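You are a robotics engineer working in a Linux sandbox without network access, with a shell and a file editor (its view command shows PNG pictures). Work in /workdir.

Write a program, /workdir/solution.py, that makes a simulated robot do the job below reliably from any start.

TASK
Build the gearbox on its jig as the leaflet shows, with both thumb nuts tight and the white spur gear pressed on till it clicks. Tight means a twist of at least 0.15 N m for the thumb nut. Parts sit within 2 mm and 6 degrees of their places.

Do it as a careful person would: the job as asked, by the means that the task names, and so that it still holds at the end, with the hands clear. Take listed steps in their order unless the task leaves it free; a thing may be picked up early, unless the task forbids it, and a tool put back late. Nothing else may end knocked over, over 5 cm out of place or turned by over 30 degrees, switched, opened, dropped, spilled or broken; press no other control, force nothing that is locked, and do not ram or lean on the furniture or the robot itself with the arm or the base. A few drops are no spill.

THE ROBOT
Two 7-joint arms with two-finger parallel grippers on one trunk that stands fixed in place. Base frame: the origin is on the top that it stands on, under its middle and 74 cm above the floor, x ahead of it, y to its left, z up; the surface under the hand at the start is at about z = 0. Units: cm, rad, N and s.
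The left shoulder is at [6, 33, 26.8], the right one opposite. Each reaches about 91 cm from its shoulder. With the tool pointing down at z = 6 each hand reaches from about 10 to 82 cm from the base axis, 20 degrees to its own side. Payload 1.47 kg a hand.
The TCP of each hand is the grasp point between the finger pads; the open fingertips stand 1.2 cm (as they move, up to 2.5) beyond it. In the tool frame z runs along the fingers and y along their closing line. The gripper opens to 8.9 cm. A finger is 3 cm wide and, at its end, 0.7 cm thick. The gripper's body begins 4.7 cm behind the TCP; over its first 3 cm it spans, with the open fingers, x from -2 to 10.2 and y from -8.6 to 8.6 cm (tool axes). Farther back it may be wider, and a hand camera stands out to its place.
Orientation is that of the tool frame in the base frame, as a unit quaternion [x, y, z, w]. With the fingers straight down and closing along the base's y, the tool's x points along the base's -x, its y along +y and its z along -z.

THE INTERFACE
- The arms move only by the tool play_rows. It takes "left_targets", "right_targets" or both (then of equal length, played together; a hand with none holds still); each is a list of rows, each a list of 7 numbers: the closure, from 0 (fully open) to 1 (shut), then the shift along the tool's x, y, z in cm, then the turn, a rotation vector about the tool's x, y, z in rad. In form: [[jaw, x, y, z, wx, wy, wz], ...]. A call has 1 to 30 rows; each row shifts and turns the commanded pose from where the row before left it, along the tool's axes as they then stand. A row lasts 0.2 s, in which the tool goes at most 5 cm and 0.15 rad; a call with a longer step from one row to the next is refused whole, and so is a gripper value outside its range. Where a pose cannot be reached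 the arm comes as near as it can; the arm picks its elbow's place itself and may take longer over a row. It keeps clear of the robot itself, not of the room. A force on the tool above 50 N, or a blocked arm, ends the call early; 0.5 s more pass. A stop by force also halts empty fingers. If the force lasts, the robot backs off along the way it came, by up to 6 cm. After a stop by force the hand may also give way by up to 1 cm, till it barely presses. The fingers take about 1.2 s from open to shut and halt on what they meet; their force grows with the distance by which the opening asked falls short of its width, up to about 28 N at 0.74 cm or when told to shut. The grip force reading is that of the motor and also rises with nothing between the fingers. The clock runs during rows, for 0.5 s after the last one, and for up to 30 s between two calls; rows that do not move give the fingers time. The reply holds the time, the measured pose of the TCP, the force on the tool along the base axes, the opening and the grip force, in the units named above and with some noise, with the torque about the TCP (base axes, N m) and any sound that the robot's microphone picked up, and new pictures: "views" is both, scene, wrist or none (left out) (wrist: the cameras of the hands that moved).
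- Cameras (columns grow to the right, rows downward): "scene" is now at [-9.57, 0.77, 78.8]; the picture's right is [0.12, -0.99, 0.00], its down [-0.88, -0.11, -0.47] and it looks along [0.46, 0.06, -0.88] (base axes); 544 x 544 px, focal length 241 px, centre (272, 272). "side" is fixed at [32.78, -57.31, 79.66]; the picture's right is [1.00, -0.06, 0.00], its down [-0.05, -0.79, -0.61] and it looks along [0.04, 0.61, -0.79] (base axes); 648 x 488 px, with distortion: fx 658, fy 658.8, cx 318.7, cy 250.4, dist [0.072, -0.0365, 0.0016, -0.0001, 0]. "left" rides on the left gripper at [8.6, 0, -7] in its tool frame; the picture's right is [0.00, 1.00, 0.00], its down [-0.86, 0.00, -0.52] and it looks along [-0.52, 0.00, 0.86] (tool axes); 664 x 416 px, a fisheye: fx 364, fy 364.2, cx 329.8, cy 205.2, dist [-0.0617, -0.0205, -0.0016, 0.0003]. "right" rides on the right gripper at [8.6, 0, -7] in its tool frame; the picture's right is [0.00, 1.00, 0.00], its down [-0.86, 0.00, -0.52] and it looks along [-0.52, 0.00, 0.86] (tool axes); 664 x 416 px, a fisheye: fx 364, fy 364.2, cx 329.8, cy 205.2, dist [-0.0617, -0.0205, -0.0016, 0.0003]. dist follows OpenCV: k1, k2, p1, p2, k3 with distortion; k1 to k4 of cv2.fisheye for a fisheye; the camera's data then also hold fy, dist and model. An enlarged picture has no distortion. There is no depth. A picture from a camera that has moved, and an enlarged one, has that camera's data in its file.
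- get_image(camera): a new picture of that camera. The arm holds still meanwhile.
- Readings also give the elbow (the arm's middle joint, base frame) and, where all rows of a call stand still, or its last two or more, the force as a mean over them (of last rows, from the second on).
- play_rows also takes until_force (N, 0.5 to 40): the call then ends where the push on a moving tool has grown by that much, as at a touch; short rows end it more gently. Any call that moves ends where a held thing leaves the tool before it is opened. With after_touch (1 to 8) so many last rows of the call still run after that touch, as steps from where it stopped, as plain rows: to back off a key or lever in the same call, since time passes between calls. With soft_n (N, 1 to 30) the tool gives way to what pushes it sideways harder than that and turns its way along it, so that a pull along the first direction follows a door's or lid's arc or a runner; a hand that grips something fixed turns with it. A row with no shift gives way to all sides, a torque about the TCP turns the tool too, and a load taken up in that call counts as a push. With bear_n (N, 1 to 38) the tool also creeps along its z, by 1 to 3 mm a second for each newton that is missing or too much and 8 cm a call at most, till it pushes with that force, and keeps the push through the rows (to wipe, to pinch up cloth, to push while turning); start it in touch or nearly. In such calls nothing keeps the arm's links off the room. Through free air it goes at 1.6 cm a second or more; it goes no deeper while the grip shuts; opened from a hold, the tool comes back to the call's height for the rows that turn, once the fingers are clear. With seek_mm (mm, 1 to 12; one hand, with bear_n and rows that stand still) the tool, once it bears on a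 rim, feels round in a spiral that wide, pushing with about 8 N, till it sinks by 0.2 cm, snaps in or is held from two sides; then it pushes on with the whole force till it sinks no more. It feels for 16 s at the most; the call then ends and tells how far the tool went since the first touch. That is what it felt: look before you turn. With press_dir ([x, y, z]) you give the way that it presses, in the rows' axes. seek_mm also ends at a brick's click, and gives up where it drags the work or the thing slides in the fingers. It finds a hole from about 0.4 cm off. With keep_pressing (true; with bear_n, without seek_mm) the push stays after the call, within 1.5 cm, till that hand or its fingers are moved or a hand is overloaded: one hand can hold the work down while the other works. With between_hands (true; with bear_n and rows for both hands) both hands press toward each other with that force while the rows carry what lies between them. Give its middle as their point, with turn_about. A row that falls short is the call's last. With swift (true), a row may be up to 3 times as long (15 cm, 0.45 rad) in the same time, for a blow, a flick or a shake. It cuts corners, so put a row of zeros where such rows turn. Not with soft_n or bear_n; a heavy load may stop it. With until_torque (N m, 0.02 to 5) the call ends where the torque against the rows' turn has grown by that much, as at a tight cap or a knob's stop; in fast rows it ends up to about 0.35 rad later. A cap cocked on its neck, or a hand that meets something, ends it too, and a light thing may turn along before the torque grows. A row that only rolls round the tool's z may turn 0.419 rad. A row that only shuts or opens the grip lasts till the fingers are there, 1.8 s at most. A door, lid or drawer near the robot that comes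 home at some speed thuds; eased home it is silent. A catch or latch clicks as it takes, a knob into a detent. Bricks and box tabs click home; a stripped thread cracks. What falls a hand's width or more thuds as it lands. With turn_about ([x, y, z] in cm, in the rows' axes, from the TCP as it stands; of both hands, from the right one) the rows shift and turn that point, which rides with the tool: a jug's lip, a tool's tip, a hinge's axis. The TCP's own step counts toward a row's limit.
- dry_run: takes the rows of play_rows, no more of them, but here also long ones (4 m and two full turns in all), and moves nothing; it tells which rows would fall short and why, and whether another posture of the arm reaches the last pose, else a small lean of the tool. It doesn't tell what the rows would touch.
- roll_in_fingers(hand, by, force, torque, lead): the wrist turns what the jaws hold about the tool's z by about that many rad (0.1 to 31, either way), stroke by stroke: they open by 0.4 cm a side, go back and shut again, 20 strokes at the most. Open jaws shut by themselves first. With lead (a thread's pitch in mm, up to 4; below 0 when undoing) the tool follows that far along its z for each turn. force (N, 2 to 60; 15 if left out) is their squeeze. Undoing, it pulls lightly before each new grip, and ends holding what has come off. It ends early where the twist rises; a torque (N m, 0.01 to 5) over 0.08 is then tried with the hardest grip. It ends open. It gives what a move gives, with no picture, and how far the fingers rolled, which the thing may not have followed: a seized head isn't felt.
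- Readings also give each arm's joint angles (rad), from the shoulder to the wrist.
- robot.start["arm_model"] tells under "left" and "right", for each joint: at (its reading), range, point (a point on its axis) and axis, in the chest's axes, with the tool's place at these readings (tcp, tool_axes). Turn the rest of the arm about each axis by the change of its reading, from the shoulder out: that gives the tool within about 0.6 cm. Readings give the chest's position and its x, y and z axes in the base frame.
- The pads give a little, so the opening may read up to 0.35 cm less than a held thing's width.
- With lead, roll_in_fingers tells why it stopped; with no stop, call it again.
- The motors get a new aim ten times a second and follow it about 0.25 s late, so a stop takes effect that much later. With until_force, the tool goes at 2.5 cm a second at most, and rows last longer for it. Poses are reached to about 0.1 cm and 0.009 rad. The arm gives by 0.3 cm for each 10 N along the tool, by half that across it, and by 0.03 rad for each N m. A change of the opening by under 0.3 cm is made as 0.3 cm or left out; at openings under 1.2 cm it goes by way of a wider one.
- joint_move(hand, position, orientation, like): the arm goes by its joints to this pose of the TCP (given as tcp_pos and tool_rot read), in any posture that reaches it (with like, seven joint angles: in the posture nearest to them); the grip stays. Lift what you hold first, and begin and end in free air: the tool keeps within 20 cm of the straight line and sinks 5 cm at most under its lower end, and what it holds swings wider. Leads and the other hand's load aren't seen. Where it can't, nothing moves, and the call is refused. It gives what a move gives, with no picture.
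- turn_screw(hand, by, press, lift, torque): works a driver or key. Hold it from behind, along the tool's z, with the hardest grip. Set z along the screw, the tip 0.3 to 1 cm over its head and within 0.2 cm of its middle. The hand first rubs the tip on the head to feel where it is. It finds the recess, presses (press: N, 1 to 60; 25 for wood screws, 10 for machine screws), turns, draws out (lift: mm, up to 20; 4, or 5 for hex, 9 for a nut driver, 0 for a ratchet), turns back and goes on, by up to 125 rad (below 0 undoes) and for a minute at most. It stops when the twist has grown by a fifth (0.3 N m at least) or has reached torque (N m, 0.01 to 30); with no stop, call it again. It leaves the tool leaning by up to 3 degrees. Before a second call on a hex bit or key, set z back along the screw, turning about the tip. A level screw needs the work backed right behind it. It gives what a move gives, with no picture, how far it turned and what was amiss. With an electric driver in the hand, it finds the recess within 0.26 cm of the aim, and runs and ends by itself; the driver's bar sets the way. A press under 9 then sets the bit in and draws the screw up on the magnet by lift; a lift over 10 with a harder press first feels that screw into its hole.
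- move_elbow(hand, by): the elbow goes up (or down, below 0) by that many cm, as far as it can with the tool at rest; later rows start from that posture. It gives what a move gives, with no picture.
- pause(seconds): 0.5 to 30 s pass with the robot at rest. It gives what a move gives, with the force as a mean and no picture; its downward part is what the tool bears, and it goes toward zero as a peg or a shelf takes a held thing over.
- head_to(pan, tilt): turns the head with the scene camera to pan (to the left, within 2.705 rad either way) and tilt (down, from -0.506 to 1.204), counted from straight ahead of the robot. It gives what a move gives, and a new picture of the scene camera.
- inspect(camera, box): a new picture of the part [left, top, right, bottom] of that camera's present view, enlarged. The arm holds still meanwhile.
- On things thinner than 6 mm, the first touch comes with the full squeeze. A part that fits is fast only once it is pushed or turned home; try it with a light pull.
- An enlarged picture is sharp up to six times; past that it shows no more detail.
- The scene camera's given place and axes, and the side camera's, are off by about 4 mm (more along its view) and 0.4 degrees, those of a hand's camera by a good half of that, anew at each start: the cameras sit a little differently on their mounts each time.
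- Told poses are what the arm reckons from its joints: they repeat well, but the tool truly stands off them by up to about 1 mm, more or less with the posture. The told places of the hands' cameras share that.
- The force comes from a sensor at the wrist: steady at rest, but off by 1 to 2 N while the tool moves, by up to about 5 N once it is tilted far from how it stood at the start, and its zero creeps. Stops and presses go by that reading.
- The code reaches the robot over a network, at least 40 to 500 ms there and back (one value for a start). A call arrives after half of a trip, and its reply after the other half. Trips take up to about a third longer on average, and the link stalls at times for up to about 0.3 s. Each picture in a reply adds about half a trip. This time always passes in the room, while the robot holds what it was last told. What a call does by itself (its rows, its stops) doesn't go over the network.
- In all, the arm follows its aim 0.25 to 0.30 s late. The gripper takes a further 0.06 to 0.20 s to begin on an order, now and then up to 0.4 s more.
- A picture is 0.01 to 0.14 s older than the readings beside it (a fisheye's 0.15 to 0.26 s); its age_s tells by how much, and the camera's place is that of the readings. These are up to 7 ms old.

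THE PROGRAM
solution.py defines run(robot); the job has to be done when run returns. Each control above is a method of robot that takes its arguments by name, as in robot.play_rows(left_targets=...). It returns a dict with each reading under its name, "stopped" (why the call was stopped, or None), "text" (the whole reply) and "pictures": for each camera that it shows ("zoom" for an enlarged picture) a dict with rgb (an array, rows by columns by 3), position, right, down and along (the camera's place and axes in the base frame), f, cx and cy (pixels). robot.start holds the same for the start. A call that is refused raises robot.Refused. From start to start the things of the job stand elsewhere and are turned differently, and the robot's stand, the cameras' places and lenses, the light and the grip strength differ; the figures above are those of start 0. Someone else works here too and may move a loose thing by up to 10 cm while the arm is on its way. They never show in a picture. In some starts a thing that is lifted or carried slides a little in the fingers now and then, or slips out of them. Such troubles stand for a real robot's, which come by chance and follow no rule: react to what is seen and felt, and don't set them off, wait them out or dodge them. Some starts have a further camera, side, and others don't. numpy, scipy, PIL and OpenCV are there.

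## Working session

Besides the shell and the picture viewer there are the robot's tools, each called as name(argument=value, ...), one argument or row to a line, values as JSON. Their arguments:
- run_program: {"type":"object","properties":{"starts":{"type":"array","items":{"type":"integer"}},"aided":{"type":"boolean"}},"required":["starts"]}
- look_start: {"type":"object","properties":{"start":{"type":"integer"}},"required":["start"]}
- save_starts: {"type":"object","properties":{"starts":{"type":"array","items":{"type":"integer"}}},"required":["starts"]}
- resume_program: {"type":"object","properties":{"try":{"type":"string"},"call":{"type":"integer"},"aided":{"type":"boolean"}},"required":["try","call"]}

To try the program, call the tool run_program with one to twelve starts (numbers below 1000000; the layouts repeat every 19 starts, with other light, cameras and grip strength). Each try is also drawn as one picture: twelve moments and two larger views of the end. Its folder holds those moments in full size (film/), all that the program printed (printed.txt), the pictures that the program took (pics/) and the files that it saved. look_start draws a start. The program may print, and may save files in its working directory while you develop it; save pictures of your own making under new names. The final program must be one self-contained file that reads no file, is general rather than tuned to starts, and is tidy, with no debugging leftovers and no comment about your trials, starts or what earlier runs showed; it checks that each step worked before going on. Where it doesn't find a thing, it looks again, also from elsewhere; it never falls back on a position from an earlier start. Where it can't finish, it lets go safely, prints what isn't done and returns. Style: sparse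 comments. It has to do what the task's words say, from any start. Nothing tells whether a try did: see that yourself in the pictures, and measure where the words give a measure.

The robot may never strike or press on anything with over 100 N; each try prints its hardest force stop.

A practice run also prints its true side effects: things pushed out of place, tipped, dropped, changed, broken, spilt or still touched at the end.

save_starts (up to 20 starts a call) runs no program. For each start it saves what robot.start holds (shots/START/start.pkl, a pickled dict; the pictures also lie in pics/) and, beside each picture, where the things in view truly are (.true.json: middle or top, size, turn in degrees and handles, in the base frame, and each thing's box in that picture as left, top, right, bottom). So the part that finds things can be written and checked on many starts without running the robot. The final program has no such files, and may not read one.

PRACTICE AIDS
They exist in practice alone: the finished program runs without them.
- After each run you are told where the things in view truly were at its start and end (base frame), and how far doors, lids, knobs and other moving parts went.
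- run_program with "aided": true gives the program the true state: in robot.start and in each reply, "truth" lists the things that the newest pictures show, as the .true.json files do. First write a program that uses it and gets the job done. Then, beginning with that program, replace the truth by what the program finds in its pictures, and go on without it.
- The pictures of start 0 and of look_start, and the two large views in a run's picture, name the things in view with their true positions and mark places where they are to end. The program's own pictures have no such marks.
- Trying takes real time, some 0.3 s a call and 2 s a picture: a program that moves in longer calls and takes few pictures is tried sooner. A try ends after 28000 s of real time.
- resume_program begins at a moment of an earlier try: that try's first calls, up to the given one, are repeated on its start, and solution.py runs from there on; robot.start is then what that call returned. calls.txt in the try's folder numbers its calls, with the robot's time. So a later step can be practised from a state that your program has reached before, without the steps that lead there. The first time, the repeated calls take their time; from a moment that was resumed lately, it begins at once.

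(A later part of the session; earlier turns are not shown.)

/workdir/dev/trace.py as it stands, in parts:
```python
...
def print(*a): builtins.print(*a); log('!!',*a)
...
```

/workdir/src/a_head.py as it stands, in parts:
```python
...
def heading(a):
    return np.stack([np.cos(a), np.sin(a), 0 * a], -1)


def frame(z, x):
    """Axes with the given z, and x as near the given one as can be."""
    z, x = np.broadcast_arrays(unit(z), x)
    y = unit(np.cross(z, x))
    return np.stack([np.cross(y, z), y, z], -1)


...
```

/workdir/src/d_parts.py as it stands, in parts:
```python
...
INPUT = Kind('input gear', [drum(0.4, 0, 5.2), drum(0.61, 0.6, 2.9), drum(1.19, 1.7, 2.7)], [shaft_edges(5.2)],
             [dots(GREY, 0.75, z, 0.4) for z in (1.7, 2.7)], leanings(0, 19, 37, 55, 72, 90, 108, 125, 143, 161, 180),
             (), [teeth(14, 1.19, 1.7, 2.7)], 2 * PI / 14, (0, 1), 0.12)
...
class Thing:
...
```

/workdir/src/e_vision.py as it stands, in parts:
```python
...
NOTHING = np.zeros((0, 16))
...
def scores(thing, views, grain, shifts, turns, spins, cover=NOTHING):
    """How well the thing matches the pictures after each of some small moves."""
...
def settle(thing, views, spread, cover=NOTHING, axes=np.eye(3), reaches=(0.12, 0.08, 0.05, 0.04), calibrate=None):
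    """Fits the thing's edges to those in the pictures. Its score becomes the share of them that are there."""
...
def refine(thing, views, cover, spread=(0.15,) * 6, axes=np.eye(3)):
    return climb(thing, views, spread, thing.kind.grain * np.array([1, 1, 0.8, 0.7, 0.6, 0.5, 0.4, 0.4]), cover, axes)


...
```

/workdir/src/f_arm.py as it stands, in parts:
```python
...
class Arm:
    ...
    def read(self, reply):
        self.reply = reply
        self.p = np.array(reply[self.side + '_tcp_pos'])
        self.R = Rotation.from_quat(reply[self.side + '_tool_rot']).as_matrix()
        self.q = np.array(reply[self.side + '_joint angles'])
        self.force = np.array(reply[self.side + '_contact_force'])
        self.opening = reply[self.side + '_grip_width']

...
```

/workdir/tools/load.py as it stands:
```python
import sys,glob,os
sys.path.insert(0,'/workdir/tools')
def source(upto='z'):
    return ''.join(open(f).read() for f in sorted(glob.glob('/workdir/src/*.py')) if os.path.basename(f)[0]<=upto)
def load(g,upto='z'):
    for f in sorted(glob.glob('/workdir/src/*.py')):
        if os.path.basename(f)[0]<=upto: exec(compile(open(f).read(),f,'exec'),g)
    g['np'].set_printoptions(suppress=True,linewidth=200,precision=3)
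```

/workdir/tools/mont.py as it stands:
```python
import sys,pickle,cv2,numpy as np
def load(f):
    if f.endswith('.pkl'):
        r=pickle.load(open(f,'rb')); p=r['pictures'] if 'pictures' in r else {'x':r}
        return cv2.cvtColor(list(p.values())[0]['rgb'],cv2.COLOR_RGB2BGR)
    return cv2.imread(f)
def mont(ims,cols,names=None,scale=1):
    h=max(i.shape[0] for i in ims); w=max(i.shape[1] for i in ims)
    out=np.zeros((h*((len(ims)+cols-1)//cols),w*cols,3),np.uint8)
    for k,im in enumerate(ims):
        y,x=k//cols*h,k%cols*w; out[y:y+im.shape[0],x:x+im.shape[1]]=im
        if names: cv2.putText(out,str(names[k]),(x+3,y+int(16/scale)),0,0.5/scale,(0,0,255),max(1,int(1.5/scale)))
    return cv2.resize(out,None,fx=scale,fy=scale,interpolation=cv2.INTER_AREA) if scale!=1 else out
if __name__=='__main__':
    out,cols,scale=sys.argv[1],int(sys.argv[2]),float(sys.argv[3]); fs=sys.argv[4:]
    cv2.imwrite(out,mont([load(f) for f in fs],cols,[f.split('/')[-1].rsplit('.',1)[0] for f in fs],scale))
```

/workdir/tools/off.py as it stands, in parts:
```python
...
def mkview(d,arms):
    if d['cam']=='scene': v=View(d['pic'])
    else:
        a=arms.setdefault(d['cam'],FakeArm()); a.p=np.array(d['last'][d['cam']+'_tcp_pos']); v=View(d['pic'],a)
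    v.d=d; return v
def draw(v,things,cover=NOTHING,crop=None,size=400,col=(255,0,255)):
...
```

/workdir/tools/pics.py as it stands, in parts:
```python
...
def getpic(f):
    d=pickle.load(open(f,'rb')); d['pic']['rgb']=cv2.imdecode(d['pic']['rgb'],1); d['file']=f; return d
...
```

```bash
cd /workdir; cat src/b_kin.py src/c_solid.py src/f_arm.py
```

```text
# ---------------------------------------------------------------- the arm's geometry

# Balls round the left arm's links, from its shoulder, with all joints at zero. The right arm mirrors it.
LINKS = [
    (0, np.r_[[[0, 0, -26.8, 6.5], [-7.5, 0, -24, 2.5]], chain([0, 0, -22], [0, 0, -10], 4, 5.1)]),
    (1, chain([0, 0, -5], [0, 0.5, 0], 2, 6.2)),
    (2, np.r_[chain([0, -7, 0], [0, -7, 11], 3, 5.8), chain([0, -3.5, 13], [0, 0, 15], 2, 5.8)]),
    (3, chain([0, 0, 20], [5.25, -0.5, 29.3], 3, 5.8)),
    (4, np.r_[chain([5.25, 6.5, 29.3], [-2.5, 6.5, 41], 3, 5.4), chain([-2.5, 2.5, 43], [-2.5, 0, 46], 2, 5.2)]),
    (5, np.r_[chain([-2.5, 0, 50], [-2.5, 4, 57], 3, 4.8), chain([-2.5, 5, 63.6], [-2.5, -0.5, 63.6], 2, 5.0)]),
    (6, chain([-10.1, 0, 62], [-10.1, 0, 71], 3, 4.8)),
]


def hand_balls(opening):
    """Balls that enclose the gripper and its camera, in the tool frame."""
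    face, tip = opening / 2, fingertip(opening)
    balls = [chain([0, -2.2, -11], [0, 2.2, -11], 2, 4.0), chain([0, -3, -7.2], [0, 3, -7.2], 3, 2.9),
             chain([4.5, 0, -12], [9.2, 0, -8], 3, 2.3), chain([-4.3, 0, -11.5], [-4.3, 0, -8.6], 2, 2.3)]
    for s in (-1, 1):
        for back, out, r, n in [(0.4, 0.35, 0.42, 4), (1.2, 0.4, 0.5, 4), (2.1, 0.45, 0.58, 3), (3.1, 0.6, 0.7, 3),
                                (4.4, 1.2, 1.2, 2), (6.1, 2.4, 1.5, 2)]:
            edge = max(1.55 - r, 0.4)
            balls.append(chain([-edge, s * (face + out), tip - back], [edge, s * (face + out), tip - back], n, r))
        balls.append([[0, s * (face + 6.2) / 2, -6.4, 2.0]])
    return np.vstack(balls)


def fingertip(opening):
    """How far the fingertips stand beyond the TCP."""
    return float(np.sqrt(5.5 ** 2 - (opening / 2 - 0.9) ** 2) - 2.98)


class Kinematics:
    def __init__(self, model, chest):
        self.limits = np.array(model['range'])
        self.point, self.axis = np.array(model['point']) + chest, unit(np.array(model['axis']))
        self.tcp = np.array(model['tcp']) + chest
        self.tool = Rotation.from_matrix(np.array(model['tool_axes']).T).as_matrix()
        R, t = self.links(-np.array(model['at']))
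        self.point = np.einsum('kij,kj->ki', R[:7], self.point) + t[:7]
        self.axis = np.einsum('kij,kj->ki', R[:7], self.axis)
        self.tcp, self.tool = R[7] @ self.tcp + t[7], R[7] @ self.tool
        self.shoulder = self.point[1]
        self.owner = np.concatenate([[k] * len(b) for k, b in LINKS])
        self.balls = np.vstack([b for _, b in LINKS]) * [1, np.sign(self.shoulder[1]), 1, 1] + np.r_[self.shoulder, 0]

    def links(self, q):
        """Rotation and shift of each link, for any array of postures."""
        turns = rot(self.axis * q[..., None])
        R, t = [np.broadcast_to(np.eye(3), q.shape[:-1] + (3, 3))], [np.zeros(q.shape[:-1] + (3,))]
        for k in range(7):
            R.append(R[k] @ turns[..., k, :, :])
            t.append(t[k] + (R[k] - R[k + 1]) @ self.point[k])
        return np.stack(R, -3), np.stack(t, -2)

    def pose(self, q):
        R, t = self.links(q)
        return R[..., 7, :, :] @ self.tcp + t[..., 7, :], R[..., 7, :, :] @ self.tool

    def body(self, q, hand):
        """Middles and radii of the links' balls, followed by the hand's."""
        R, t = self.links(q)
        arm = np.einsum('...kij,kj->...ki', R[..., self.owner, :, :], self.balls[:, :3]) + t[..., self.owner, :]
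        local = hand[:, :3] @ self.tool.T + self.tcp
        tool = np.einsum('...ij,kj->...ki', R[..., 7, :, :], local) + t[..., 7:, :]
        return np.concatenate([arm, tool], -2), np.r_[self.balls[:, 3], hand[:, 3]]

    def postures(self, p, R):
        """All postures that reach a pose, in steps of the last joint."""
        a = self.axis
        q7 = np.tile(np.linspace(-2.95, 2.95, 119), 2)
        branch = np.repeat([1, -1], 119)[:, None]
        R6 = R @ self.tool.T @ rot(-q7[:, None] * a[6])
        reach = p + R6 @ (self.point[5] - self.tcp) - self.shoulder
        upper, fore = self.point[3] - self.shoulder, self.point[5] - self.point[3]
        c, s = upper @ fore, upper @ np.cross(a[3], fore)
        bend = (dot(reach, reach) - upper @ upper - fore @ fore) / 2 / np.hypot(c, s)
        q4 = np.arctan2(s, c) + np.arccos(np.clip(bend, -1, 1))
        R4 = rot(q4[:, None] * a[3])
        home, a5, a6 = unit(upper + R4 @ fore), R4 @ a[4], R6 @ a[5]
        across = unit(reach) - dot(unit(reach), a6)[:, None] * a6
        k = (dot(home, a5) / np.maximum(norm(across), 1e-6))[:, None]
        forearm = k * unit(across) + branch * np.sqrt(np.clip(1 - k * k, 0, 1)) * np.cross(a6, unit(across))
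        R3 = frame(reach, forearm) @ frame(home, a5).swapaxes(1, 2)
        q1, q2 = np.arctan2(R3[:, 1, 2], R3[:, 0, 2]), np.arccos(np.clip(R3[:, 2, 2], -1, 1))
        q3 = np.arctan2(R3[:, 2, 1], -R3[:, 2, 0])
        wrist = (R3 @ R4).swapaxes(1, 2) @ R6
        m, n = wrist @ a[5], a[4] @ wrist
        q5 = np.arctan2(m @ np.cross(a[4], a[5]), m @ a[5])
        q6 = -np.arctan2(n @ np.cross(a[5], a[4]), n @ a[4])
        sense = np.sign([a[0, 2], a[1, 1], a[2, 2], 1, 1, 1, 1])
        real = (np.abs(bend) < 0.995) & (np.abs(k[:, 0]) < 1)
        q = np.vstack([np.stack([wrap(q1 + f), g * q2, wrap(q3 + f), q4, q5, q6, q7], 1)[real] * sense
                       for f, g in ((0, 1), (PI, -1))])
        return q[self.room(q) > 0.06]

    def room(self, q):
        return np.minimum(q - self.limits[:, 0], self.limits[:, 1] - q).min(-1)

    def follow(self, q, p, R):
        """The postures that the arm slides into from q on its way to a pose, and which of them arrive."""
        q = q.copy()
        for _ in range(12):
            L, t = self.links(q)
            at = L[:, 7] @ self.tcp + t[:, 7]
            miss = np.c_[(p - at) / 30, rotvec(R @ (L[:, 7] @ self.tool).swapaxes(1, 2))]
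            if np.abs(miss).max() < 1e-3:
                break
            axes = np.einsum('nkij,kj->nki', L[:, :7], self.axis)
            points = np.einsum('nkij,kj->nki', L[:, :7], self.point) + t[:, :7]
            J = np.concatenate([np.cross(axes, at[:, None] - points) / 30, axes], 2)
            step = (J @ np.linalg.solve(J.swapaxes(1, 2) @ J + 1e-4 * np.eye(6), miss[..., None]))[..., 0]
            q += step / np.maximum(1, np.abs(step).max(1, keepdims=True) / 0.2)
        return q, (np.abs(miss).max(1) < 3e-3) & (self.room(q) > 0.03)


# ---------------------------------------------------------------- solids

def block(middle, half, corner=0.0, R=np.eye(3)):
    """A box with rounded upright edges, as one row: middle, half sizes, corner radius, axes."""
    return np.r_[middle, half, corner, R.ravel()][None]


def drum(r, z0, z1, x=0.0, y=0.0):
    return block([x, y, (z0 + z1) / 2], [r, r, (z1 - z0) / 2], r)


def moved(solids, p, R):
    axes = R @ solids[:, 7:].reshape(-1, 3, 3)
    return np.c_[solids[:, :3] @ R.T + p, solids[:, 3:7], axes.reshape(-1, 9)]


def inside_axes(points, solids, shift=True):
    axes = solids[:, 7:].reshape(-1, 3, 3)
    local = (points @ axes.transpose(1, 0, 2).reshape(3, -1)).reshape(points.shape[:-1] + (len(solids), 3))
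    return local - np.einsum('mi,mij->mj', solids[:, :3], axes) if shift else local


def corner_distance(a, b):
    return np.hypot(np.maximum(a, 0), np.maximum(b, 0)) + np.minimum(np.maximum(a, b), 0)


def outline_distance(local, solids):
    r = solids[:, 6]
    return corner_distance(np.abs(local[..., 0]) - solids[:, 3] + r, np.abs(local[..., 1]) - solids[:, 4] + r) - r


def distance(points, solids):
    """Signed distance from each point to the nearest solid."""
    local = inside_axes(points, solids)
    return corner_distance(outline_distance(local, solids), np.abs(local[..., 2]) - solids[:, 5]).min(-1, initial=99)


def hidden(points, eye, solids, skin=0.03):
    """Which points have a solid between them and the eye."""
    a, d = inside_axes(points, solids), inside_axes(unit(eye - points), solids, False)
    ends = (np.array([-1, 1])[:, None, None] * (solids[:, 5] - skin) - a[..., 2]) / (d[..., 2] + 1e-9)
    enter, leave = np.maximum(ends.min(0), 0), np.minimum(ends.max(0), norm(eye - points)[:, None])
    nearest = np.clip(-dot(a[..., :2], d[..., :2]) / (dot(d[..., :2], d[..., :2]) + 1e-9), enter, leave)
    t = np.stack([enter, nearest, leave])[..., None]
    return ((outline_distance(a + t * d, solids).min(0) < -skin) & (leave > enter)).any(1)


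def behind_balls(points, eye, middles, radii):
    ray, to = unit(points - eye), middles - eye
    along = ray @ to.T
    return ((dot(to, to) - along ** 2 < radii ** 2) & (along > 0) & (along < norm(points - eye)[:, None])).any(1)


MAST = np.vstack([drum(5.3, 0, 3.2), drum(3.6, 3, 7.5), block([-1.9, 0, 8.9], [9.3, 2.45, 1.8], 0.6),
                  block([-8.2, 0, 41], [1.8, 1.8, 32], 1.8, rot(-0.245 * Y))])
HEAD = drum(8, 68, 86, -12)
BASES = np.vstack([drum(6.4, 0, 1.5, 6, y) for y in (-33, 33)])
BENCH = block([0, 0, -50], [300, 300, 50])


def wall(point, normal):
    """The half space behind a plane."""
    return block(np.asarray(point) - 100 * normal, [400, 400, 100], 0, frame(normal, normal[[1, 2, 0]] + 0.1))


# ---------------------------------------------------------------- moving an arm

FULL_OPENING = 8.88
CAMERA_PLACE = np.array([8.58, 0, -7.0])
CAMERA_AXES = frame(np.array([-0.517, 0, 0.856]), Y)
TRAVEL_HEIGHT = 6.8
JOINT_WEIGHT = np.array([1, 1.2, 0.7, 0.8, 0.5, 0.5, 0.25])


class Lost(Trouble):
    """The held part has left the fingers."""


class Stuck(Trouble):
    """A part lies where it cannot be grasped."""


def centred(held, height):
    """A part in the tool frame, once the fingers have closed on it at some height on its axis."""
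    R = frame(held.axis * [1, 0, 1], held.R[:, 0] if held.kind.round else held.R[:, 0] * Y)
    return Thing(held.kind, (held.p + height * held.axis) * [1, 0, 1] - height * R[:, 2], R)


class Arm:
    def __init__(self, robot, side, world):
        self.robot, self.side, self.world = robot, side, world
        self.kin = Kinematics(robot.start['arm_model'][side], np.array(robot.start['chest position']))
        self.lens = robot.start['pictures'][side]
        self.mount = np.zeros(6)
        self.jig = self.held = self.hold = None
        self.stowed = False
        self.refused = []
        self.random = np.random.default_rng(1)
        self.read(robot.start)
        self.jaw = float(np.clip(1 - self.opening / FULL_OPENING, 0, 1))
        self.resync()
        self.parked = np.array([0, -0.9, 0, 1.45, 0, 2.0, 0])
        owner = np.r_[self.kin.owner, [7] * len(hand_balls(0))]
        self.pairs = np.nonzero((owner[:, None] + 4 <= owner) & (owner[:, None] < 4) | (owner[:, None] == 4) & (owner == 7))

    def read(self, reply):
        self.reply = reply
        self.p = np.array(reply[self.side + '_tcp_pos'])
        self.R = Rotation.from_quat(reply[self.side + '_tool_rot']).as_matrix()
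        self.q = np.array(reply[self.side + '_joint angles'])
        self.force = np.array(reply[self.side + '_contact_force'])
        self.opening = reply[self.side + '_grip_width']

    def resync(self):
        self.aim, self.aim_R = self.p.copy(), self.R.copy()

    def hand(self, opening=None):
        balls = hand_balls(self.opening if opening is None else opening)
        return balls if self.held is None else np.r_[balls, self.held.balls()]

    def balls(self):
        return self.kin.body(self.q, self.hand())

    def kept_clear(self):
        """The balls that the other arm must avoid. Only one arm works at a time; the other one is parked first."""
        return self.kin.body(self.parked if self.stowed else self.q, hand_balls(FULL_OPENING))

    def clearance(self, Q, hand, solids, hand_too=True):
        """How much room each posture has to spare. In free air the hand needs more than at work."""
        C, r = self.kin.body(Q, hand)
        links, base = len(self.kin.owner), int((self.kin.owner < 2).sum())
        end = len(r) if hand_too else links
        margin = np.where(np.arange(len(r)) < links, 1.3, np.maximum(1.0, 0.3 * r))
        room = (distance(C[:, base:end], solids) - (r + margin)[base:end]).min(1)
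        if hand_too:
            room = np.minimum(room, (C[:, links:, 2] - r[links:]).min(1) - TRAVEL_HEIGHT)
        i, j = self.pairs
        room = np.minimum(room, (norm(C[:, i] - C[:, j]) - r[i] - r[j]).min(1) - 0.3)
        other, ro = self.other.kept_clear()
        other, ro = other[ro > 1.4], ro[ro > 1.4]
        apart = np.sqrt(np.maximum(dot(C, C)[:, base:, None] + dot(other, other) - 2 * C[:, base:] @ other.T, 0))
        return np.minimum(room, (apart - ro - r[base:, None]).min((1, 2)) - 1.0)

    def posture(self, p, R, hand, solids, then=(), start=None):
        """The cost and the best posture at a pose in free air, from which the poses in `then` can be reached too."""
        start = self.q if start is None else start
        near, arrives = self.kin.follow(start[None], p, R)
        Q = np.r_[near[arrives], self.kin.postures(p, R)]
        cost = (0.5 * norm((Q - start) * JOINT_WEIGHT) + 0.2 * Q[:, 2] ** 2 + 0.12 * Q[:, 4] ** 2
                + 3 * np.maximum(0.35 - self.kin.room(Q), 0))
        for q in self.refused:
            cost += 6 * np.exp(-norm(Q - q) ** 2 / 0.3)
        order = np.argsort(cost)
        for some in (order[:12:2], order[12::3]):
            if not len(some):
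                continue
            room, low = self.clearance(Q[some], hand, solids), Q[some]
            for pose in then:
                low, arrives = self.kin.follow(low, *pose)
                room = np.minimum(room, np.where(arrives, self.clearance(low, hand, solids, False), -9))
            total = np.where(room > 0, cost[some] + 0.25 * np.maximum(2 - room, 0), np.inf)
            if np.isfinite(total.min()):
                return total.min(), Q[some][total.argmin()]
        return np.inf, None

    def route(self, goal, direct=True):
        """Postures between which the joints can go straight, ending at the goal."""
        hand, solids = self.hand(), self.world.solids()
        least = min(0, *self.clearance(np.array([self.q, goal]), hand, solids)) - 0.1

        def free(a, b):
            n = int(norm((a - b) * JOINT_WEIGHT) / 0.035) + 3
            return all(self.clearance(Q, hand, solids).min() >= least for Q in (np.linspace(a, b, 6), np.linspace(a, b, n)))

        if direct and free(self.q, goal):
            return [goal]
        ends = []
        for q in (self.q, goal):
            p, R = self.kin.pose(q)
            raised = [self.kin.follow(q[None], p + up * Z, R) for up in (3, 8, 16, 26)]
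            ends.append([[q]] + [[q, r[0]] for r, arrives in raised if arrives[0] and free(q, r[0])])
        for n in range(400):
            for tree in ends:
                branch = tree[self.random.integers(len(tree))]
                toward = self.parked if n % 3 == 0 else (self.q + goal) / 2
                q = branch[-1] + self.random.random() * (toward - branch[-1]) + self.random.normal(0, 0.1 + n / 500, 7)
                if n and self.kin.room(q) > 0.1 and free(branch[-1], q):
                    tree.append(branch + [q])
            pairs = [(a, b) for a in ends[0] for b in ends[1] if n == 0 or a is ends[0][-1] or b is ends[1][-1]]
            paths = [a + b[::-1] for a, b in pairs if len(a + b) > 2]
            paths.sort(key=lambda path: norm(np.diff(path, axis=0) * JOINT_WEIGHT).sum())
            for path in paths[:25 if n == 0 else 2]:
                if all(free(a, b) for a, b in zip(path, path[1:])):
                    return path[1:]
        raise Trouble('no free way for the %s arm' % self.side)

    def hop(self, goal):
        """Goes straight by the joints. False if the arm took another posture than the one asked for."""
        p, R = self.kin.pose(goal)
        way = self.kin.pose(np.linspace(self.q, goal, 9))[0]
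        if (norm(way - np.linspace(way[0], way[-1], 9)).max() > 10 or way[:, 2].min() < min(way[0, 2], p[2]) - 3
                or self.q[1] - goal[1] > 0.35):
            return self.hop((self.q + goal) / 2) and self.hop(goal)
        reply = self.robot.joint_move(hand=self.side, position=p.tolist(), like=goal.tolist(),
                                      orientation=Rotation.from_matrix(R).as_quat().tolist())
        self.aim, self.aim_R = p, R
        self.after(reply)
        if reply['stopped']:
            raise Trouble('the %s arm was stopped: %s' % (self.side, reply['stopped']))
        return np.abs(self.q - goal).max() < 0.5

    def travel(self, goal):
        for attempt in range(3):
            try:
                if all(self.hop(q) for q in self.route(goal, attempt == 0)):
                    return
            except self.robot.Refused:
                pass
        self.refused.append(goal)
        raise Trouble('the %s arm refuses a posture' % self.side)

    def park(self):
        if norm(self.q - self.parked) > 0.2:
            self.travel(self.parked)

    def after(self, reply):
        self.read(reply)
        if reply['stopped'] or 'out of reach' in reply['text']:
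            self.aim = self.p.copy()
            if 'lies on the row' not in reply['text']:
                self.resync()
        if self.held is not None and self.jaw == 1 and self.opening < 0.3:
            raise Lost('the %s slipped out' % self.held.kind.name)

    def rows_to(self, stages, R):
        """Rows that go straight from place to place, each stage at its own pace, and turn to R in the first."""
        rows, at, axes = [], self.aim, self.aim_R
        for p, step in stages:
            turn = rotvec(axes.T @ R)
            n = int(max(norm(p - at) / step, norm(turn) / 0.1)) + 1
            rows += [[self.jaw, *((p - at) @ axes @ rot(turn * k / n) / n).tolist(), *(turn / n).tolist()] for k in range(n)]
            at, axes = p, R
        return rows

    def play(self, rows, **options):
        for first in range(0, len(rows), 30):
            reply = self.robot.play_rows(**{self.side + '_targets': rows[first:first + 30]}, **options)
            for row in rows[first:first + 30]:
                self.aim, self.aim_R = self.aim + self.aim_R @ row[1:4], self.aim_R @ rot(row[4:])
            self.after(reply)
            if reply['stopped']:
                break
        return reply

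    def line(self, p, R=None, step=3.0, **options):
        return self.play(self.rows_to([(p, step)], self.aim_R if R is None else R), **options)

    def grip(self, opening):
        jaw = float(np.clip(1 - opening / FULL_OPENING, 0, 1))
        if jaw != self.jaw:
            self.jaw = jaw
            self.play([[jaw, 0, 0, 0, 0, 0, 0]])

    def release(self):
        self.held = None
        self.grip(self.opening + 1.0)

    def bear(self, force, rows=None):
        """Pushes down for a while, giving way sideways, and eases off again."""
        down = (-Z @ self.aim_R).tolist()
        reply = self.play(rows or [[self.jaw, 0, 0, 0, 0, 0, 0]] * 12, bear_n=force, soft_n=2, press_dir=down)
        self.play([[self.jaw, 0, 0, 0, 0, 0, 0]] * 6, bear_n=1.5, press_dir=down)
        self.resync()
        return reply

    def jiggle(self, held, angle):
        """Twists a held part to and fro about its axis under a light push."""
        rows = [[self.jaw, 0, 0, 0, *(s * angle / 3 * held.axis).tolist()] for s in [0] * 3 + [1] * 3 + [-1] * 6 + [1] * 3 + [0] * 3]
        self.play(rows, bear_n=4, soft_n=2, press_dir=(-Z @ self.aim_R).tolist(), turn_about=held.middle.tolist())
        self.resync()

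    def roll(self, angle, torque, lead):
        reply = self.robot.roll_in_fingers(hand=self.side, by=angle, force=15, torque=torque, lead=lead)
        self.read(reply)
        self.resync()
        self.jaw = 1 - self.opening / FULL_OPENING
        return reply

    def camera(self, p, R):
        return p + R @ (CAMERA_PLACE + self.mount[:3]), R @ rot(self.mount[3:]) @ CAMERA_AXES

    def look(self, point, half):
        """An enlarged picture round a point, from where the hand is."""
        eye, axes = self.camera(self.p, self.R)
        v = (point - eye) @ axes + 1e-6
        ring = unit(v) + np.tan(np.arcsin(min(half / norm(v), 0.8))) * heading(np.arange(8) * PI / 4) @ frame(v, X).T
        angle = np.arctan2(norm(ring[:, :2]), ring[:, 2])
        angle *= 1 + sum(k * angle ** (2 * i + 2) for i, k in enumerate(self.lens['dist']))
        uv = self.lens['f'] * angle[:, None] * unit(ring[:, :2]) + [self.lens['cx'], self.lens['cy']]
        size = np.array(self.lens['rgb'].shape[1::-1])
        box = np.r_[np.clip(uv.min(0), 0, size - 60), np.clip(uv.max(0), 60, size)]
        picture = self.robot.inspect(camera=self.side, box=[int(b) for b in box])['pictures']['zoom']
        view = View(picture, self)
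        (own, radii), (other, other_radii) = self.balls(), self.other.balls()
        keep = (norm(own - view.eye) > 6) & ((radii > 4.5) | (radii < 1.6)) & (np.arange(len(radii)) < len(self.kin.owner) + len(hand_balls(0)))
        view.blockers = np.r_[own[keep], other], np.r_[radii[keep], other_radii]
        return view

    def choose(self, options, hand, start=None, enough=5):
        """The cheapest of the options (cost, p, R, later poses), as (cost, posture, option)."""
        solids, best = self.world.solids(), (np.inf, None, None)
        now = self.R if start is None else self.kin.pose(start)[1]
        margin = hand[:, 3] + np.maximum(1.0, 0.3 * hand[:, 3])
        for option in sorted(options, key=lambda o: o[0] + 0.1 * norm(o[2][:, 0] - now[:, 0])):
            extra, p, R, then = option[:4]
            if enough <= 0 or extra > best[0]:
                break
            if (distance(hand[:, :3] @ R.T + p, solids) < margin).any():
                continue
            cost, q = self.posture(p, R, hand, solids, then, start)
            enough -= q is not None
            if cost + extra < best[0]:
                best = (cost + extra, q, option)
        return best

    def vantage(self, point, reach=19.0, unlike=(), toward=None):
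        """A posture from which the camera sees a point, from another side than the places in `unlike`."""
        solids, options = self.world.solids(), []
        blockers = [np.concatenate(v) for v in zip(self.other.kept_clear(), (b[:8] for b in self.balls()))]
        for a in np.arange(24) * PI / 12:
            for lean, slant, far, cost in [(0, 0.55, 1, 0), (0, 0.35, 1.1, 0.15), (0, 0.8, 1.1, 0.3), (0.35, 0.8, 1.15, 0.6),
                                           (-0.4, 0.3, 1.3, 0.6), (0, 0.5, 1.45, 0.7), (0.6, 0.85, 1.5, 1.0), (-0.9, 0.25, 1.6, 1.2)]:
                eye = point + far * reach * (np.cos(slant) * Z + np.sin(slant) * heading(a))
                R = facing(a) @ rot(-lean * Y)
                cost += sum(3 * max(0, 0.55 - norm(unit(eye - point) - unit(e - point))) for e in unlike)
                if toward is not None:
                    cost += 0.4 * (1 - heading(a) @ toward)
                sight = point + unit(eye - point) * 4 + np.array([[0, 0, 0], [1.5, 0, 0], [-1.5, 0, 0], [0, 1.5, 0], [0, -1.5, 0]])
                cost += 4 * (hidden(sight, eye, solids) | behind_balls(sight, eye, *blockers)).mean()
                options.append((cost, eye - R @ CAMERA_PLACE, R, ()))
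        return self.choose(options, self.hand())
```

```bash
cd /workdir; cat tools/build.sh dev/dbg.py dev/trace.py tools/off.py; cat /tmp/t3.py; cat dev/t_loc.py; nproc
```

```text
#!/bin/bash
# build.sh [final | extra files]
cd /workdir
if [ "$1" = final ]; then cat src/*.py > solution.py; else cat src/*.py dev/dbg.py dev/trace.py "$@" > solution.py; fi
python3 -m pyflakes solution.py 2>/dev/null | head; python3 -c "
import time; t=time.time(); s=open('/workdir/solution.py').read().replace(\"open('log.txt', 'w')\",'None'); exec(s); print('ok',len(s.split(chr(10))),'lines %.1fs'%(time.time()-t))"

# ---- development only
import builtins, pickle, time, traceback
np.set_printoptions(suppress=True, linewidth=200, precision=2)
_log = open('log.txt', 'w')
def log(*a): builtins.print(*a, file=_log, flush=True)
def extra(r):
    return [l[:150] for l in r['text'].split('\n') if not l.startswith(('time','left_','right_','chest','head pan')) and 'joints allow' not in l]
class Spy:
    def __init__(s, robot): s.robot=robot; s.start=robot.start; s.Refused=robot.Refused; s.n=0; s.last=robot.start; s.truth=robot.start.get('truth',[]); s.tag=''
    def __getattr__(s, name):
        def call(**k):
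            t=time.time()
            try: r=getattr(s.robot,name)(**k)
            except s.Refused as e:
                log('   REFUSED',name,str(e)[:200],np.round(k.get('like',0),2)); raise
            s.n+=1
            if 'truth' in r and r['truth']: s.truth=r['truth']
            if 'time' in r and 'right_tcp_pos' in r: s.last=r
            if name in('inspect','get_image'):
                pic=dict(list(r['pictures'].values())[0]); pic['rgb']=cv2.imencode('.png',pic['rgb'])[1]
                pickle.dump(dict(pic=pic,cam=k['camera'],last={a:b for a,b in s.last.items() if a not in('pictures','arm_model')},truth=r.get('truth'),tag=s.tag),open('p%04d.pkl'%s.n,'wb'))
                log('   [%d] pic'%s.n,k['camera'],s.tag)
            elif name=='joint_move':
                q=np.array(r[k['hand']+'_joint angles']); log('   [%d] t%.0f jm'%(s.n,r['time']),k['hand'][0],np.array(k['position']),q,*(['OFF',np.array(k['like'])] if np.abs(q-k['like']).max()>0.05 else []),*extra(r))
            elif name!='dry_run':
                h='left' if 'left_targets' in k or k.get('hand')=='left' else 'right'
                log('   [%d] t%.0f'%(s.n,r['time']),name[:5],h[0],np.array(r[h+'_tcp_pos']),'f',np.array(r[h+'_contact_force']),'w',r[h+'_grip_width'],{a:b for a,b in k.items() if 'targets' not in a and a!='hand'} or '',*[e.replace('the force on the tool changed by as much as was asked; the commanded pose now lies on the row','force')[:110] for e in extra(r)])
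            return r
        return call

# ---- tracing, development only
def _t(t): return '%s%s t%.0f s%.2f'%(t.kind.name[:5],np.round(t.middle,2),np.degrees(tilt_of(t.axis)),t.score) if isinstance(t,Thing) else str(t)
def _wrap(owner,name,show,pre=None):
    f=owner[name] if isinstance(owner,dict) else getattr(owner,name)
    def g(*a,**k):
        t0=time.time()
        if pre: SPY.tag=pre(*a,**k); log('> '+SPY.tag)
        r=f(*a,**k); s=show and show(r,*a,**k)
        if s: log(' %s: %s (%.1fs)'%(name,s,time.time()-t0))
        return r
    owner.__setitem__(name,g) if isinstance(owner,dict) else setattr(owner,name,g)
def _true(t):
    T=[o for o in SPY.truth if t.kind.name in o['name'] and 'board' not in o['name']]
    if not T: return ''
    o=min(T,key=lambda o:norm(o['centre']-t.middle)); return ' TRUE d%s t%s'%(np.round(t.middle-o['centre'],2),o['tilt'])
def _save(view,things):
    pickle.dump([(t.kind.name,t.p,t.R,t.score) for t in things]+[(view.eye,view.axes,view.blockers)],open('f%04d_%d.pkl'%(SPY.n,len(SPY.__dict__.setdefault('fits',[]))),'wb')); SPY.fits.append(0)
G_=globals()
_wrap(G_,'locate',lambda r,k,v,*a:_save(v,[r]) or _t(r)+_true(r))
_wrap(G_,'sharpen',lambda r,t,v,c:len(v)>1 and (_save(v[-1],[r]) or _t(r)+_true(r)))
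_wrap(G_,'plan_grasp',lambda r,a,t,*x,**k:'%s %.2f '%(a.side,r[0])+('hold %d open %.1f direct %d pitch %.2f tilt %.2f'%(r[2].hold,r[2].opening,r[2].direct,np.arccos(np.clip(-r[2].R[:,2]@t.axis,-1,1)),tilt_of(-r[2].R[:,2])) if r[2] else ''))
_wrap(Bench,'absorb',lambda r,b,v,*a:' '.join('%s[%s]'%(k.name[:5],' '.join('%.0f,%.0f,%.1f:%.2f'%(*t.middle,t.score) for t in L[:b.wanted(k)+1])) for k,L in b.leads.items())+' unseen %d'%b.unseen.sum())
_wrap(Job,'find_jig',lambda r,j:_t(j.bench.jig)+str([_t(l) for l in j.bench.leaflets]))
_wrap(Job,'use',lambda r,j,a:not a.__dict__.get('told') and (a.__dict__.update(told=1) or '%s %s %s mount %s'%(a.side,np.round(a.jig.p,3),np.round(rotvec(a.jig.R)*100,2),np.round(a.mount*[1,1,1,100,100,100],2))+str(np.round(a.jig.shares,2))))
_wrap(Job,'survey',lambda r,j,**k:'err %s'%j.scene_error,lambda *a,**k:'survey')
_wrap(Job,'glance',None,lambda j,p,*a,**k:'glance %s'%p)
_wrap(Job,'mount',lambda *a:'DONE',lambda j,s:'MOUNT '+describe(s))
_wrap(Job,'take',None,lambda j,l,s:'take '+_t(l))
_wrap(Job,'close_on',None,lambda j,a,t,g:'close %s'%g.p)
_wrap(Job,'put_down',None,lambda j,a:'put_down')
_wrap(Job,'insert',lambda r,*a:str(r),lambda j,a,s:'insert '+s[0].name)
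_wrap(Job,'check_hold',lambda v,j,a,*x:_save(v,[a.held.carried(a.p,a.R)]) or 'in tool %s axis %s s%.2f'%(a.held.p,np.round(a.held.axis,3),a.held.score)+_true(a.held.carried(a.p,a.R)))
_wrap(Job,'assembly',lambda r,j,a,v:'d %s yaw %.4f'%(r.p-a.jig.p,rotvec(r.R@a.jig.R.T)[2]))
_wrap(Job,'line_up',lambda r,*a:'goal %s'%r[0])
_wrap(Job,'in_place',lambda r,*a:str(r)+' '+_t(G_['_rated'])+_true(G_['_rated']),lambda j,a,s:'in_place '+s[0].name)
_wrap(G_,'rated',lambda r,*a:G_.update(_rated=r))
_wrap(Job,'recover',None,lambda j:'recover')
for n_ in('press_bearing','press_spur','tighten'): _wrap(Job,n_,lambda r,*a:str(r))
_run=run
def print(*a): builtins.print(*a); log('!!',*a)
def run(robot):
    global SPY
    SPY=Spy(robot); t0=time.time()
    try: _run(SPY)
    except BaseException: log(traceback.format_exc()); builtins.print(traceback.format_exc()[-400:])
    log('real %.0f'%(time.time()-t0))
import sys,os,time; sys.path.insert(0,'/workdir/tools')
from load import load; load(globals(),'f')
from pics import *
JIGS={0:(29.5,6),1:(24.5,31),2:(29.5,36),3:(19.5,1),4:(24.5,1),5:(29.5,-4),8:(29.5,-4),11:(24.5,-9),12:(29.5,-4),13:(29.5,-4),16:(19.5,1)}
class FakeArm:
    camera=Arm.camera
    def __init__(s): s.mount=np.zeros(6)
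def mkview(d,arms):
    if d['cam']=='scene': v=View(d['pic'])
    else:
        a=arms.setdefault(d['cam'],FakeArm()); a.p=np.array(d['last'][d['cam']+'_tcp_pos']); v=View(d['pic'],a)
    v.d=d; return v
def draw(v,things,cover=NOTHING,crop=None,size=400,col=(255,0,255)):
    im=np.ascontiguousarray(v.rgb[...,::-1]); k=1; o=np.zeros(2)
    if crop:
        c=v.project(things[0].middle); h=crop*v.scale(things[0].middle); k=size/2/h; o=c-h
        im=cv2.warpAffine(im,np.array([[k,0,-o[0]*k],[0,k,-o[1]*k]]),(size,size),flags=cv2.INTER_CUBIC)
        im=np.clip(im*(200/max(np.percentile(im,97),1)),0,255).astype(np.uint8)
    for t in things:
        e,_,p=t.features(v,cover); P=e[:,:3]@t.R.T+t.p; T=e[:,3:6]@t.R.T
        for a,b in zip(v.project(P-0.035*T),v.project(P+0.035*T)):
            cv2.line(im,tuple(((a-o)*k*8).astype(int).tolist()),tuple(((b-o)*k*8).astype(int).tolist()),col,1,cv2.LINE_AA,3)
    return im
def runs(pat): return [os.path.basename(r) for r in sorted(glob.glob('/workdir/runs/'+pat))]
def layout(run): return int(run.split('start')[1])%19
exec(open('/workdir/tools/off.py').read())
run='017_start3'; P=np.array([13.7,2.3,1.2]); ims=[]
R=frame(heading(np.array(np.radians(196))),Z); T=Thing(INPUT,P-R@INPUT.middle,R)
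for n in (140,142,166):
    v=mkview(getpic('/workdir/runs/%s/p%04d.pkl'%(run,n)),{}); v.eye,v.axes,v.blockers=pickle.load(open(glob.glob('/workdir/runs/%s/f%04d_*'%(run,n))[0],'rb'))[-1]
    t=refine(T,[v],NOTHING); s=sharpen(t,[v],NOTHING); print(t.middle,t.axis,t.score,s.middle,s.axis,s.score)
    G=guesses(INPUT,[v],P,2.2,INPUT.attitudes,(0,1.5),6); print('  ',[(np.round(g.middle,1).tolist(),np.round(g.axis,1).tolist(),round(float(g.score),2)) for g in G[:3]])
    ims.append(draw(v,[s],crop=3,size=520))
cv2.imwrite('/workdir/view/a.png',np.hstack(ims))
import sys; A=sys.argv[1:]; __name__='x'; exec(open('/workdir/dev/t_part.py').read())
for name,kind in KINDS.items():
    if A and not any(a in name for a in A): continue
    out=[]; neg=[]
    for run in runs('01[23]_*'):
        for V,o in groups(run,name)[:1]:
            P=np.array(o['centre']); t0=time.time()
            s=locate(Thing(kind,P+[.9,-.7,0]-kind.middle),V[0],2.2,(0,2.9),NOTHING); dt=time.time()-t0
            s2=sharpen(s,V,NOTHING)
            out.append('%.2f/%.2f'%(s.score,s2.score) if max(norm(s.middle-P),norm(s2.middle-P))<.35 and abs(np.degrees(tilt_of(s.axis))-o['tilt'])<3 else '%s:%.2f/%.2f d%.2f/%.2f t%.0f/%.0f'%(run[9:],s.score,s2.score,norm(s.middle-P),norm(s2.middle-P),np.degrees(tilt_of(s.axis))-o['tilt'],np.degrees(tilt_of(s2.axis))-o['tilt']))
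        other=[n for n in KINDS if n!=name and n!='top plate'][len(neg)%5] if kind.round else 'idler gear'
        for V,o in groups(run,other)[:1]:
            neg.append('%s %.2f'%(other[:3],locate(Thing(kind,np.array(o['centre'])-kind.middle),V[0],2.5,(0,1.5),NOTHING).score))
    print(name,'%.1fs'%dt,'  '.join(out)); print('   NEG',', '.join(neg))
2
```

```bash
cd /workdir; python3 /tmp/t3.py; cat tools/pics.py | head -40; cat dev/t_part.py | head -30
```

```text
[13.312  2.46   1.216] [-0.871 -0.428  0.242] 0.21189603946209332 [13.306  2.46   1.18 ] [-0.853 -0.438  0.283] 0.19058306760551638
   [([13.2, 2.1, 1.2], [0.0, -1.0, 0.0], 0.33), ([14.4, 2.3, 2.1], [0.0, -1.0, 0.0], 0.32), ([12.3, 2.9, 1.2], [-0.3, 1.0, 0.0], 0.32)]
[13.377  2.062  1.597] [-0.955  0.014  0.297] 0.28503124602882574 [13.323  1.972  1.565] [-0.937  0.005  0.349] 0.23664659514610584
   [([13.7, 2.6, 1.4], [0.6, -0.8, 0.3], 0.33), ([14.4, 3.6, 3.0], [0.6, -0.8, 0.3], 0.33), ([14.7, 1.7, 1.4], [0.0, -1.0, 0.3], 0.32)]
[13.332  1.984  1.352] [-0.95   0.066  0.306] 0.2828699181867138 [13.263  1.864  1.217] [-0.934  0.044  0.355] 0.2573501958177804
   [([12.3, 2.9, 1.2], [-0.5, 0.8, -0.3], 0.34), ([13.3, 3.7, 2.6], [-0.5, 0.8, -0.3], 0.33), ([14.1, 3.6, 1.9], [-0.3, 0.8, -0.6], 0.32)]
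import pickle,glob,cv2,sys,numpy as np
sys.path.insert(0,'/workdir/tools')
from mont import mont
def getpic(f):
    d=pickle.load(open(f,'rb')); d['pic']['rgb']=cv2.imdecode(d['pic']['rgb'],1); d['file']=f; return d
def pics(run,tag=None,cam=None):
    out=[]
    for f in sorted(glob.glob('/workdir/runs/%s/p[0-9]*.pkl'%run)):
        d=pickle.load(open(f,'rb'))
        if (tag is None or tag in d['tag']) and (cam is None or d['cam'] in cam): out.append(getpic(f))
    return out
def bgr(d): return np.ascontiguousarray(d['pic']['rgb'][...,::-1])
def label(d): return d['file'].split('/')[-2][4:].replace('start','s')+' '+d['file'][-8:-4].lstrip('0')
if __name__=='__main__':
    cols,scale=int(sys.argv[1]),float(sys.argv[2]); D=[]
    for a in sys.argv[3:]:
        run,sel=a.split(':')
        D+=[getpic('/workdir/runs/%s/p%04d.pkl'%(run,int(n))) for n in sel.split(',')] if sel[0].isdigit() else pics(run,sel)
    cv2.imwrite('/workdir/view/a.png',mont([bgr(d) for d in D],cols,[label(d) for d in D],scale))
exec(open('/workdir/tools/off.py').read())
KINDS={'idler gear':IDLER,'output gear':OUTPUT,'input gear':INPUT,'spur gear':SPUR,'thumb nut':NUT,'gearbox bearing':BEARING,'top plate':PLATE}
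M=pickle.load(open('/workdir/dev/mounts.pkl','rb'))
def groups(run,name):
    D=pics(run,name); D=[d for d in D if d['tag']==name]; out=[]
    for a,b in zip(D[::2],D[1::2]):
        arms={}; V=[mkview(d,arms) for d in (a,b)]
        for c,arm in arms.items():
            if c in M.get(run,{}): arm.mount=M[run][c].copy()
        for v in V: v.place()
        g=V[0].ground(V[0].size[None]/2,1.5)[0]
        T=[o for d in (a,b) for o in d['truth'] or [] if o['name']==name]
        if not T: continue
        o=min(T,key=lambda o:norm(np.array(o['centre'])-g)); out.append((V,o))
    return out
if __name__=='__main__':
    name=[k for k in KINDS if sys.argv[1] in k][0]; kind=KINDS[name]; ims=[]
    for run in runs('01[23]_*'):
        for V,o in groups(run,name):
            t0=time.time(); P=np.array(o['centre'])
            G=guesses(kind,V,P+[.5,-.4,0],1.5,kind.attitudes,(0,1.3),keep=4); t1=time.time()
            C=[climb(g,V,[.15,.15,.15,.15,.15,.15 if kind.round else .03],[kind.grain*k for k in(1,1,.8,.7,.6,.5,.4,.4)]) for g in G]; t2=time.time()
            c=max(C,key=lambda t:t.score)
            s=settle(c,V,[.2,.2,.2,.1,.1,.1]); t3=time.time()
            print(run[4:],V[0].d['cam'][0],'*' if V[0].arm.mount.any() else ' ','tilt',o['tilt'],'%.0f'%np.degrees(tilt_of(s.axis)),np.round(s.middle-P,2),'g',np.round([g.score for g in G],2),'c',np.round([g.score for g in C],2),np.round(s.shares,2),'%.1f %.1f %.1f'%(t1-t0,t2-t1,t3-t2))
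            ims+=[draw(v,[s],crop=kind.size*1.05,size=330) for v in V]
    cv2.imwrite('/workdir/view/a.png',mont(ims[:24],6))
```

View /workdir/view/a.png

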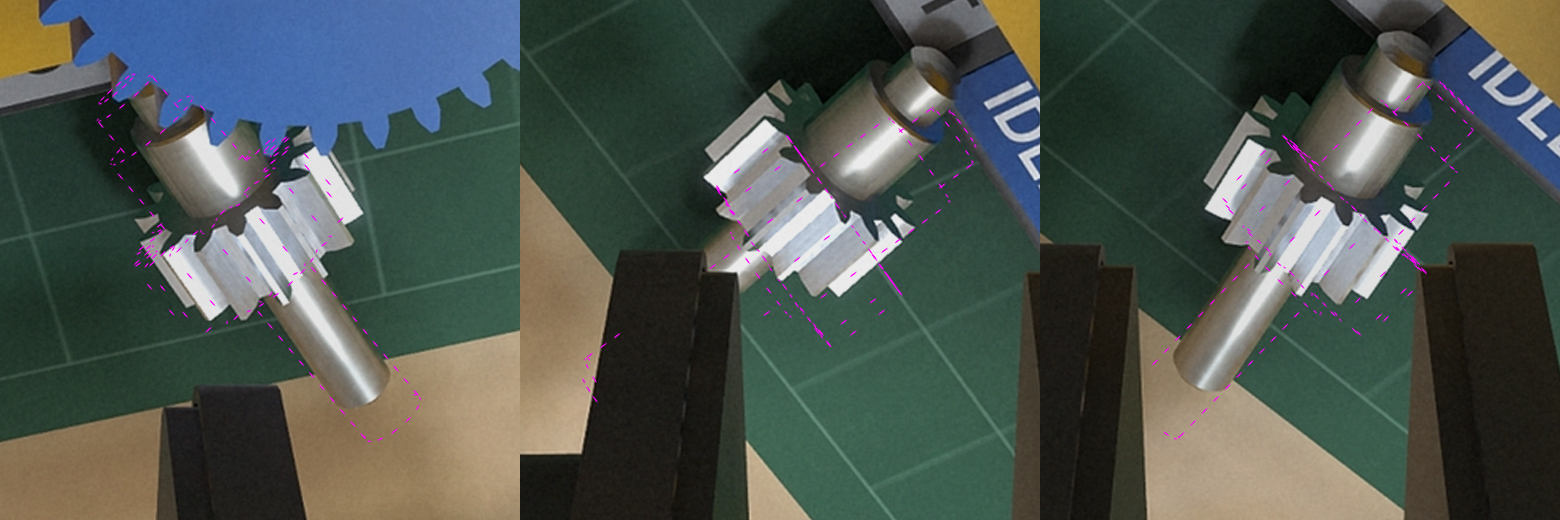

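```bash
cd /workdir; cat > /tmp/t4.py <<'E'
exec(open('/workdir/tools/off.py').read())
run='017_start3'; ims=[]; V=[]
for n in (140,142,166):
    d=getpic('/workdir/runs/%s/p%04d.pkl'%(run,n))
    print([o for o in d['truth'] if o['name']=='input gear'])
    v=mkview(d,{}); v.eye,v.axes,v.blockers=pickle.load(open(glob.glob('/workdir/runs/%s/f%04d_*'%(run,n))[0],'rb'))[-1]; V.append(v)
    print(v.eye)
P=np.array([13.7,2.3,1.2])
R=frame(heading(np.array(np.radians(196))),Z); T=Thing(INPUT,P-R@INPUT.middle,R)
for k in range(3): T=refine(T,V,NOTHING,[.3]*6); print(T.middle,T.axis,T.score)
T=settle(T,V,[.3]*6); print(T.middle,T.axis,T.score)
cv2.imwrite('/workdir/view/a.png',np.hstack([draw(v,[T],crop=3,size=520) for v in V]))
E
python3 /tmp/t4.py
```

```text
[{'name': 'input gear', 'centre': [13.7, 2.3, 1.2], 'size': [2.4, 2.3, 5.2], 'yaw': -73.0, 'tilt': 90, 'foot_top_z': [-0.2, 2.5]}]
[25.694  2.165 19.618]
[{'name': 'input gear', 'centre': [13.7, 2.3, 1.2], 'size': [2.4, 2.3, 5.2], 'yaw': -73.0, 'tilt': 90, 'foot_top_z': [-0.2, 2.5]}]
[21.007 13.277 19.585]
[{'name': 'input gear', 'centre': [13.7, 2.3, 1.2], 'size': [2.4, 2.3, 5.2], 'yaw': -73.0, 'tilt': 90, 'foot_top_z': [-0.2, 2.5]}]
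[22.443 11.642 18.911]
[13.373  2.077  1.521] [-0.952  0.049  0.301] 0.22563684534381034
[13.366  2.077  1.534] [-0.961  0.026  0.275] 0.22689575732152065
[13.406  2.252  1.553] [-0.956 -0.058  0.287] 0.2147032439923505
[13.385  2.267  1.564] [-0.943 -0.056  0.327] 0.16517509549763995
```

View /workdir/view/a.png

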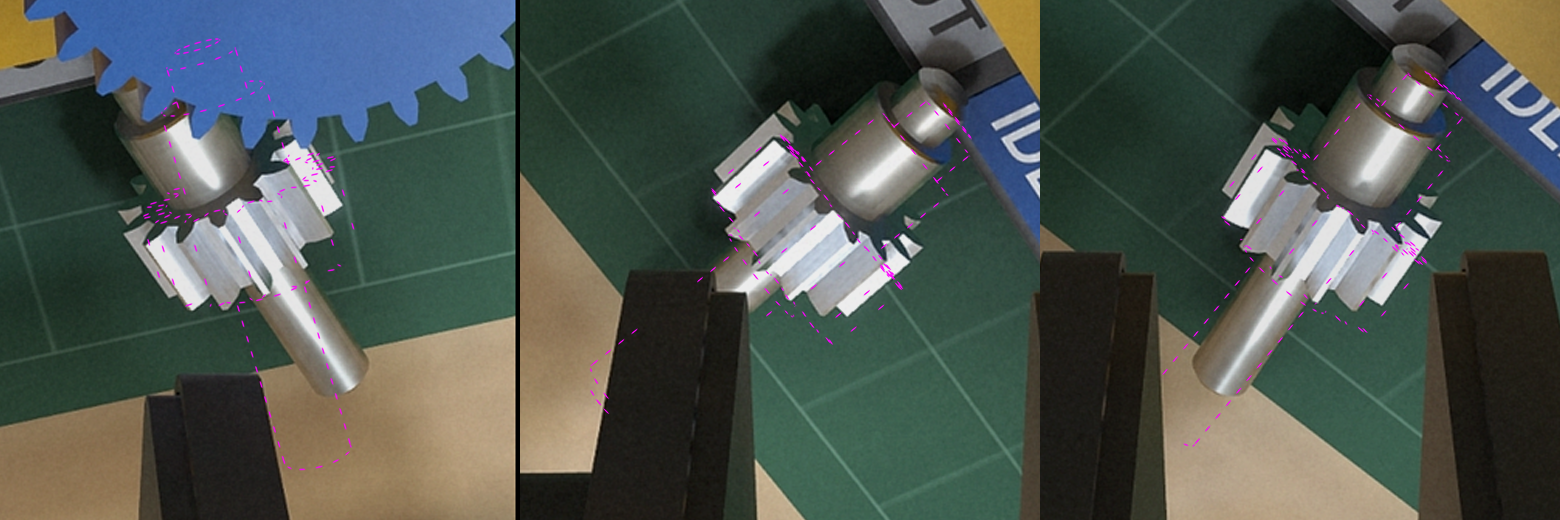

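```bash
cd /workdir; cat > /tmp/t4.py <<'E'
exec(open('/workdir/tools/off.py').read())
run='017_start3'; ims=[]; V=[]
for n in (140,142,166):
    d=getpic('/workdir/runs/%s/p%04d.pkl'%(run,n))
    v=mkview(d,{}); v.eye,v.axes,v.blockers=pickle.load(open(glob.glob('/workdir/runs/%s/f%04d_*'%(run,n))[0],'rb'))[-1]; V.append(v)
P=np.array([13.7,2.3,1.2])
R=frame(heading(np.array(np.radians(197))),Z); T=Thing(INPUT,P-R@INPUT.middle,R)
z=np.zeros((1,3))
for g in (.12,.08,.05):
    sp=np.linspace(0,INPUT.period,8,endpoint=False); print(g,[np.round(scores(T,[v],g,np.zeros((8,3)),np.zeros((8,3)),sp),2) for v in V])
T2=settle(T,V,[.1]*3+[.03]*3); print(T2.middle,T2.axis,T2.score)
cv2.imwrite('/workdir/view/a.png',np.hstack([draw(v,[T],crop=3,size=520) for v in V]))
E
python3 /tmp/t4.py
```

```text
0.12 [array([0.2 , 0.2 , 0.19, 0.18, 0.17, 0.17, 0.17, 0.18]), array([0.19, 0.19, 0.18, 0.16, 0.16, 0.16, 0.17, 0.18]), array([0.24, 0.22, 0.21, 0.2 , 0.2 , 0.21, 0.23, 0.23])]
0.08 [array([0.21, 0.21, 0.2 , 0.17, 0.16, 0.15, 0.16, 0.18]), array([0.21, 0.21, 0.18, 0.15, 0.14, 0.15, 0.17, 0.2 ]), array([0.26, 0.24, 0.2 , 0.19, 0.2 , 0.22, 0.25, 0.26])]
0.05 [array([0.18, 0.2 , 0.17, 0.14, 0.12, 0.13, 0.13, 0.14]), array([0.21, 0.19, 0.13, 0.08, 0.08, 0.09, 0.12, 0.17]), array([0.27, 0.21, 0.17, 0.15, 0.15, 0.19, 0.24, 0.27])]
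[13.698  2.357  1.306] [-0.955 -0.297 -0.004] 0.4487682930279422
```

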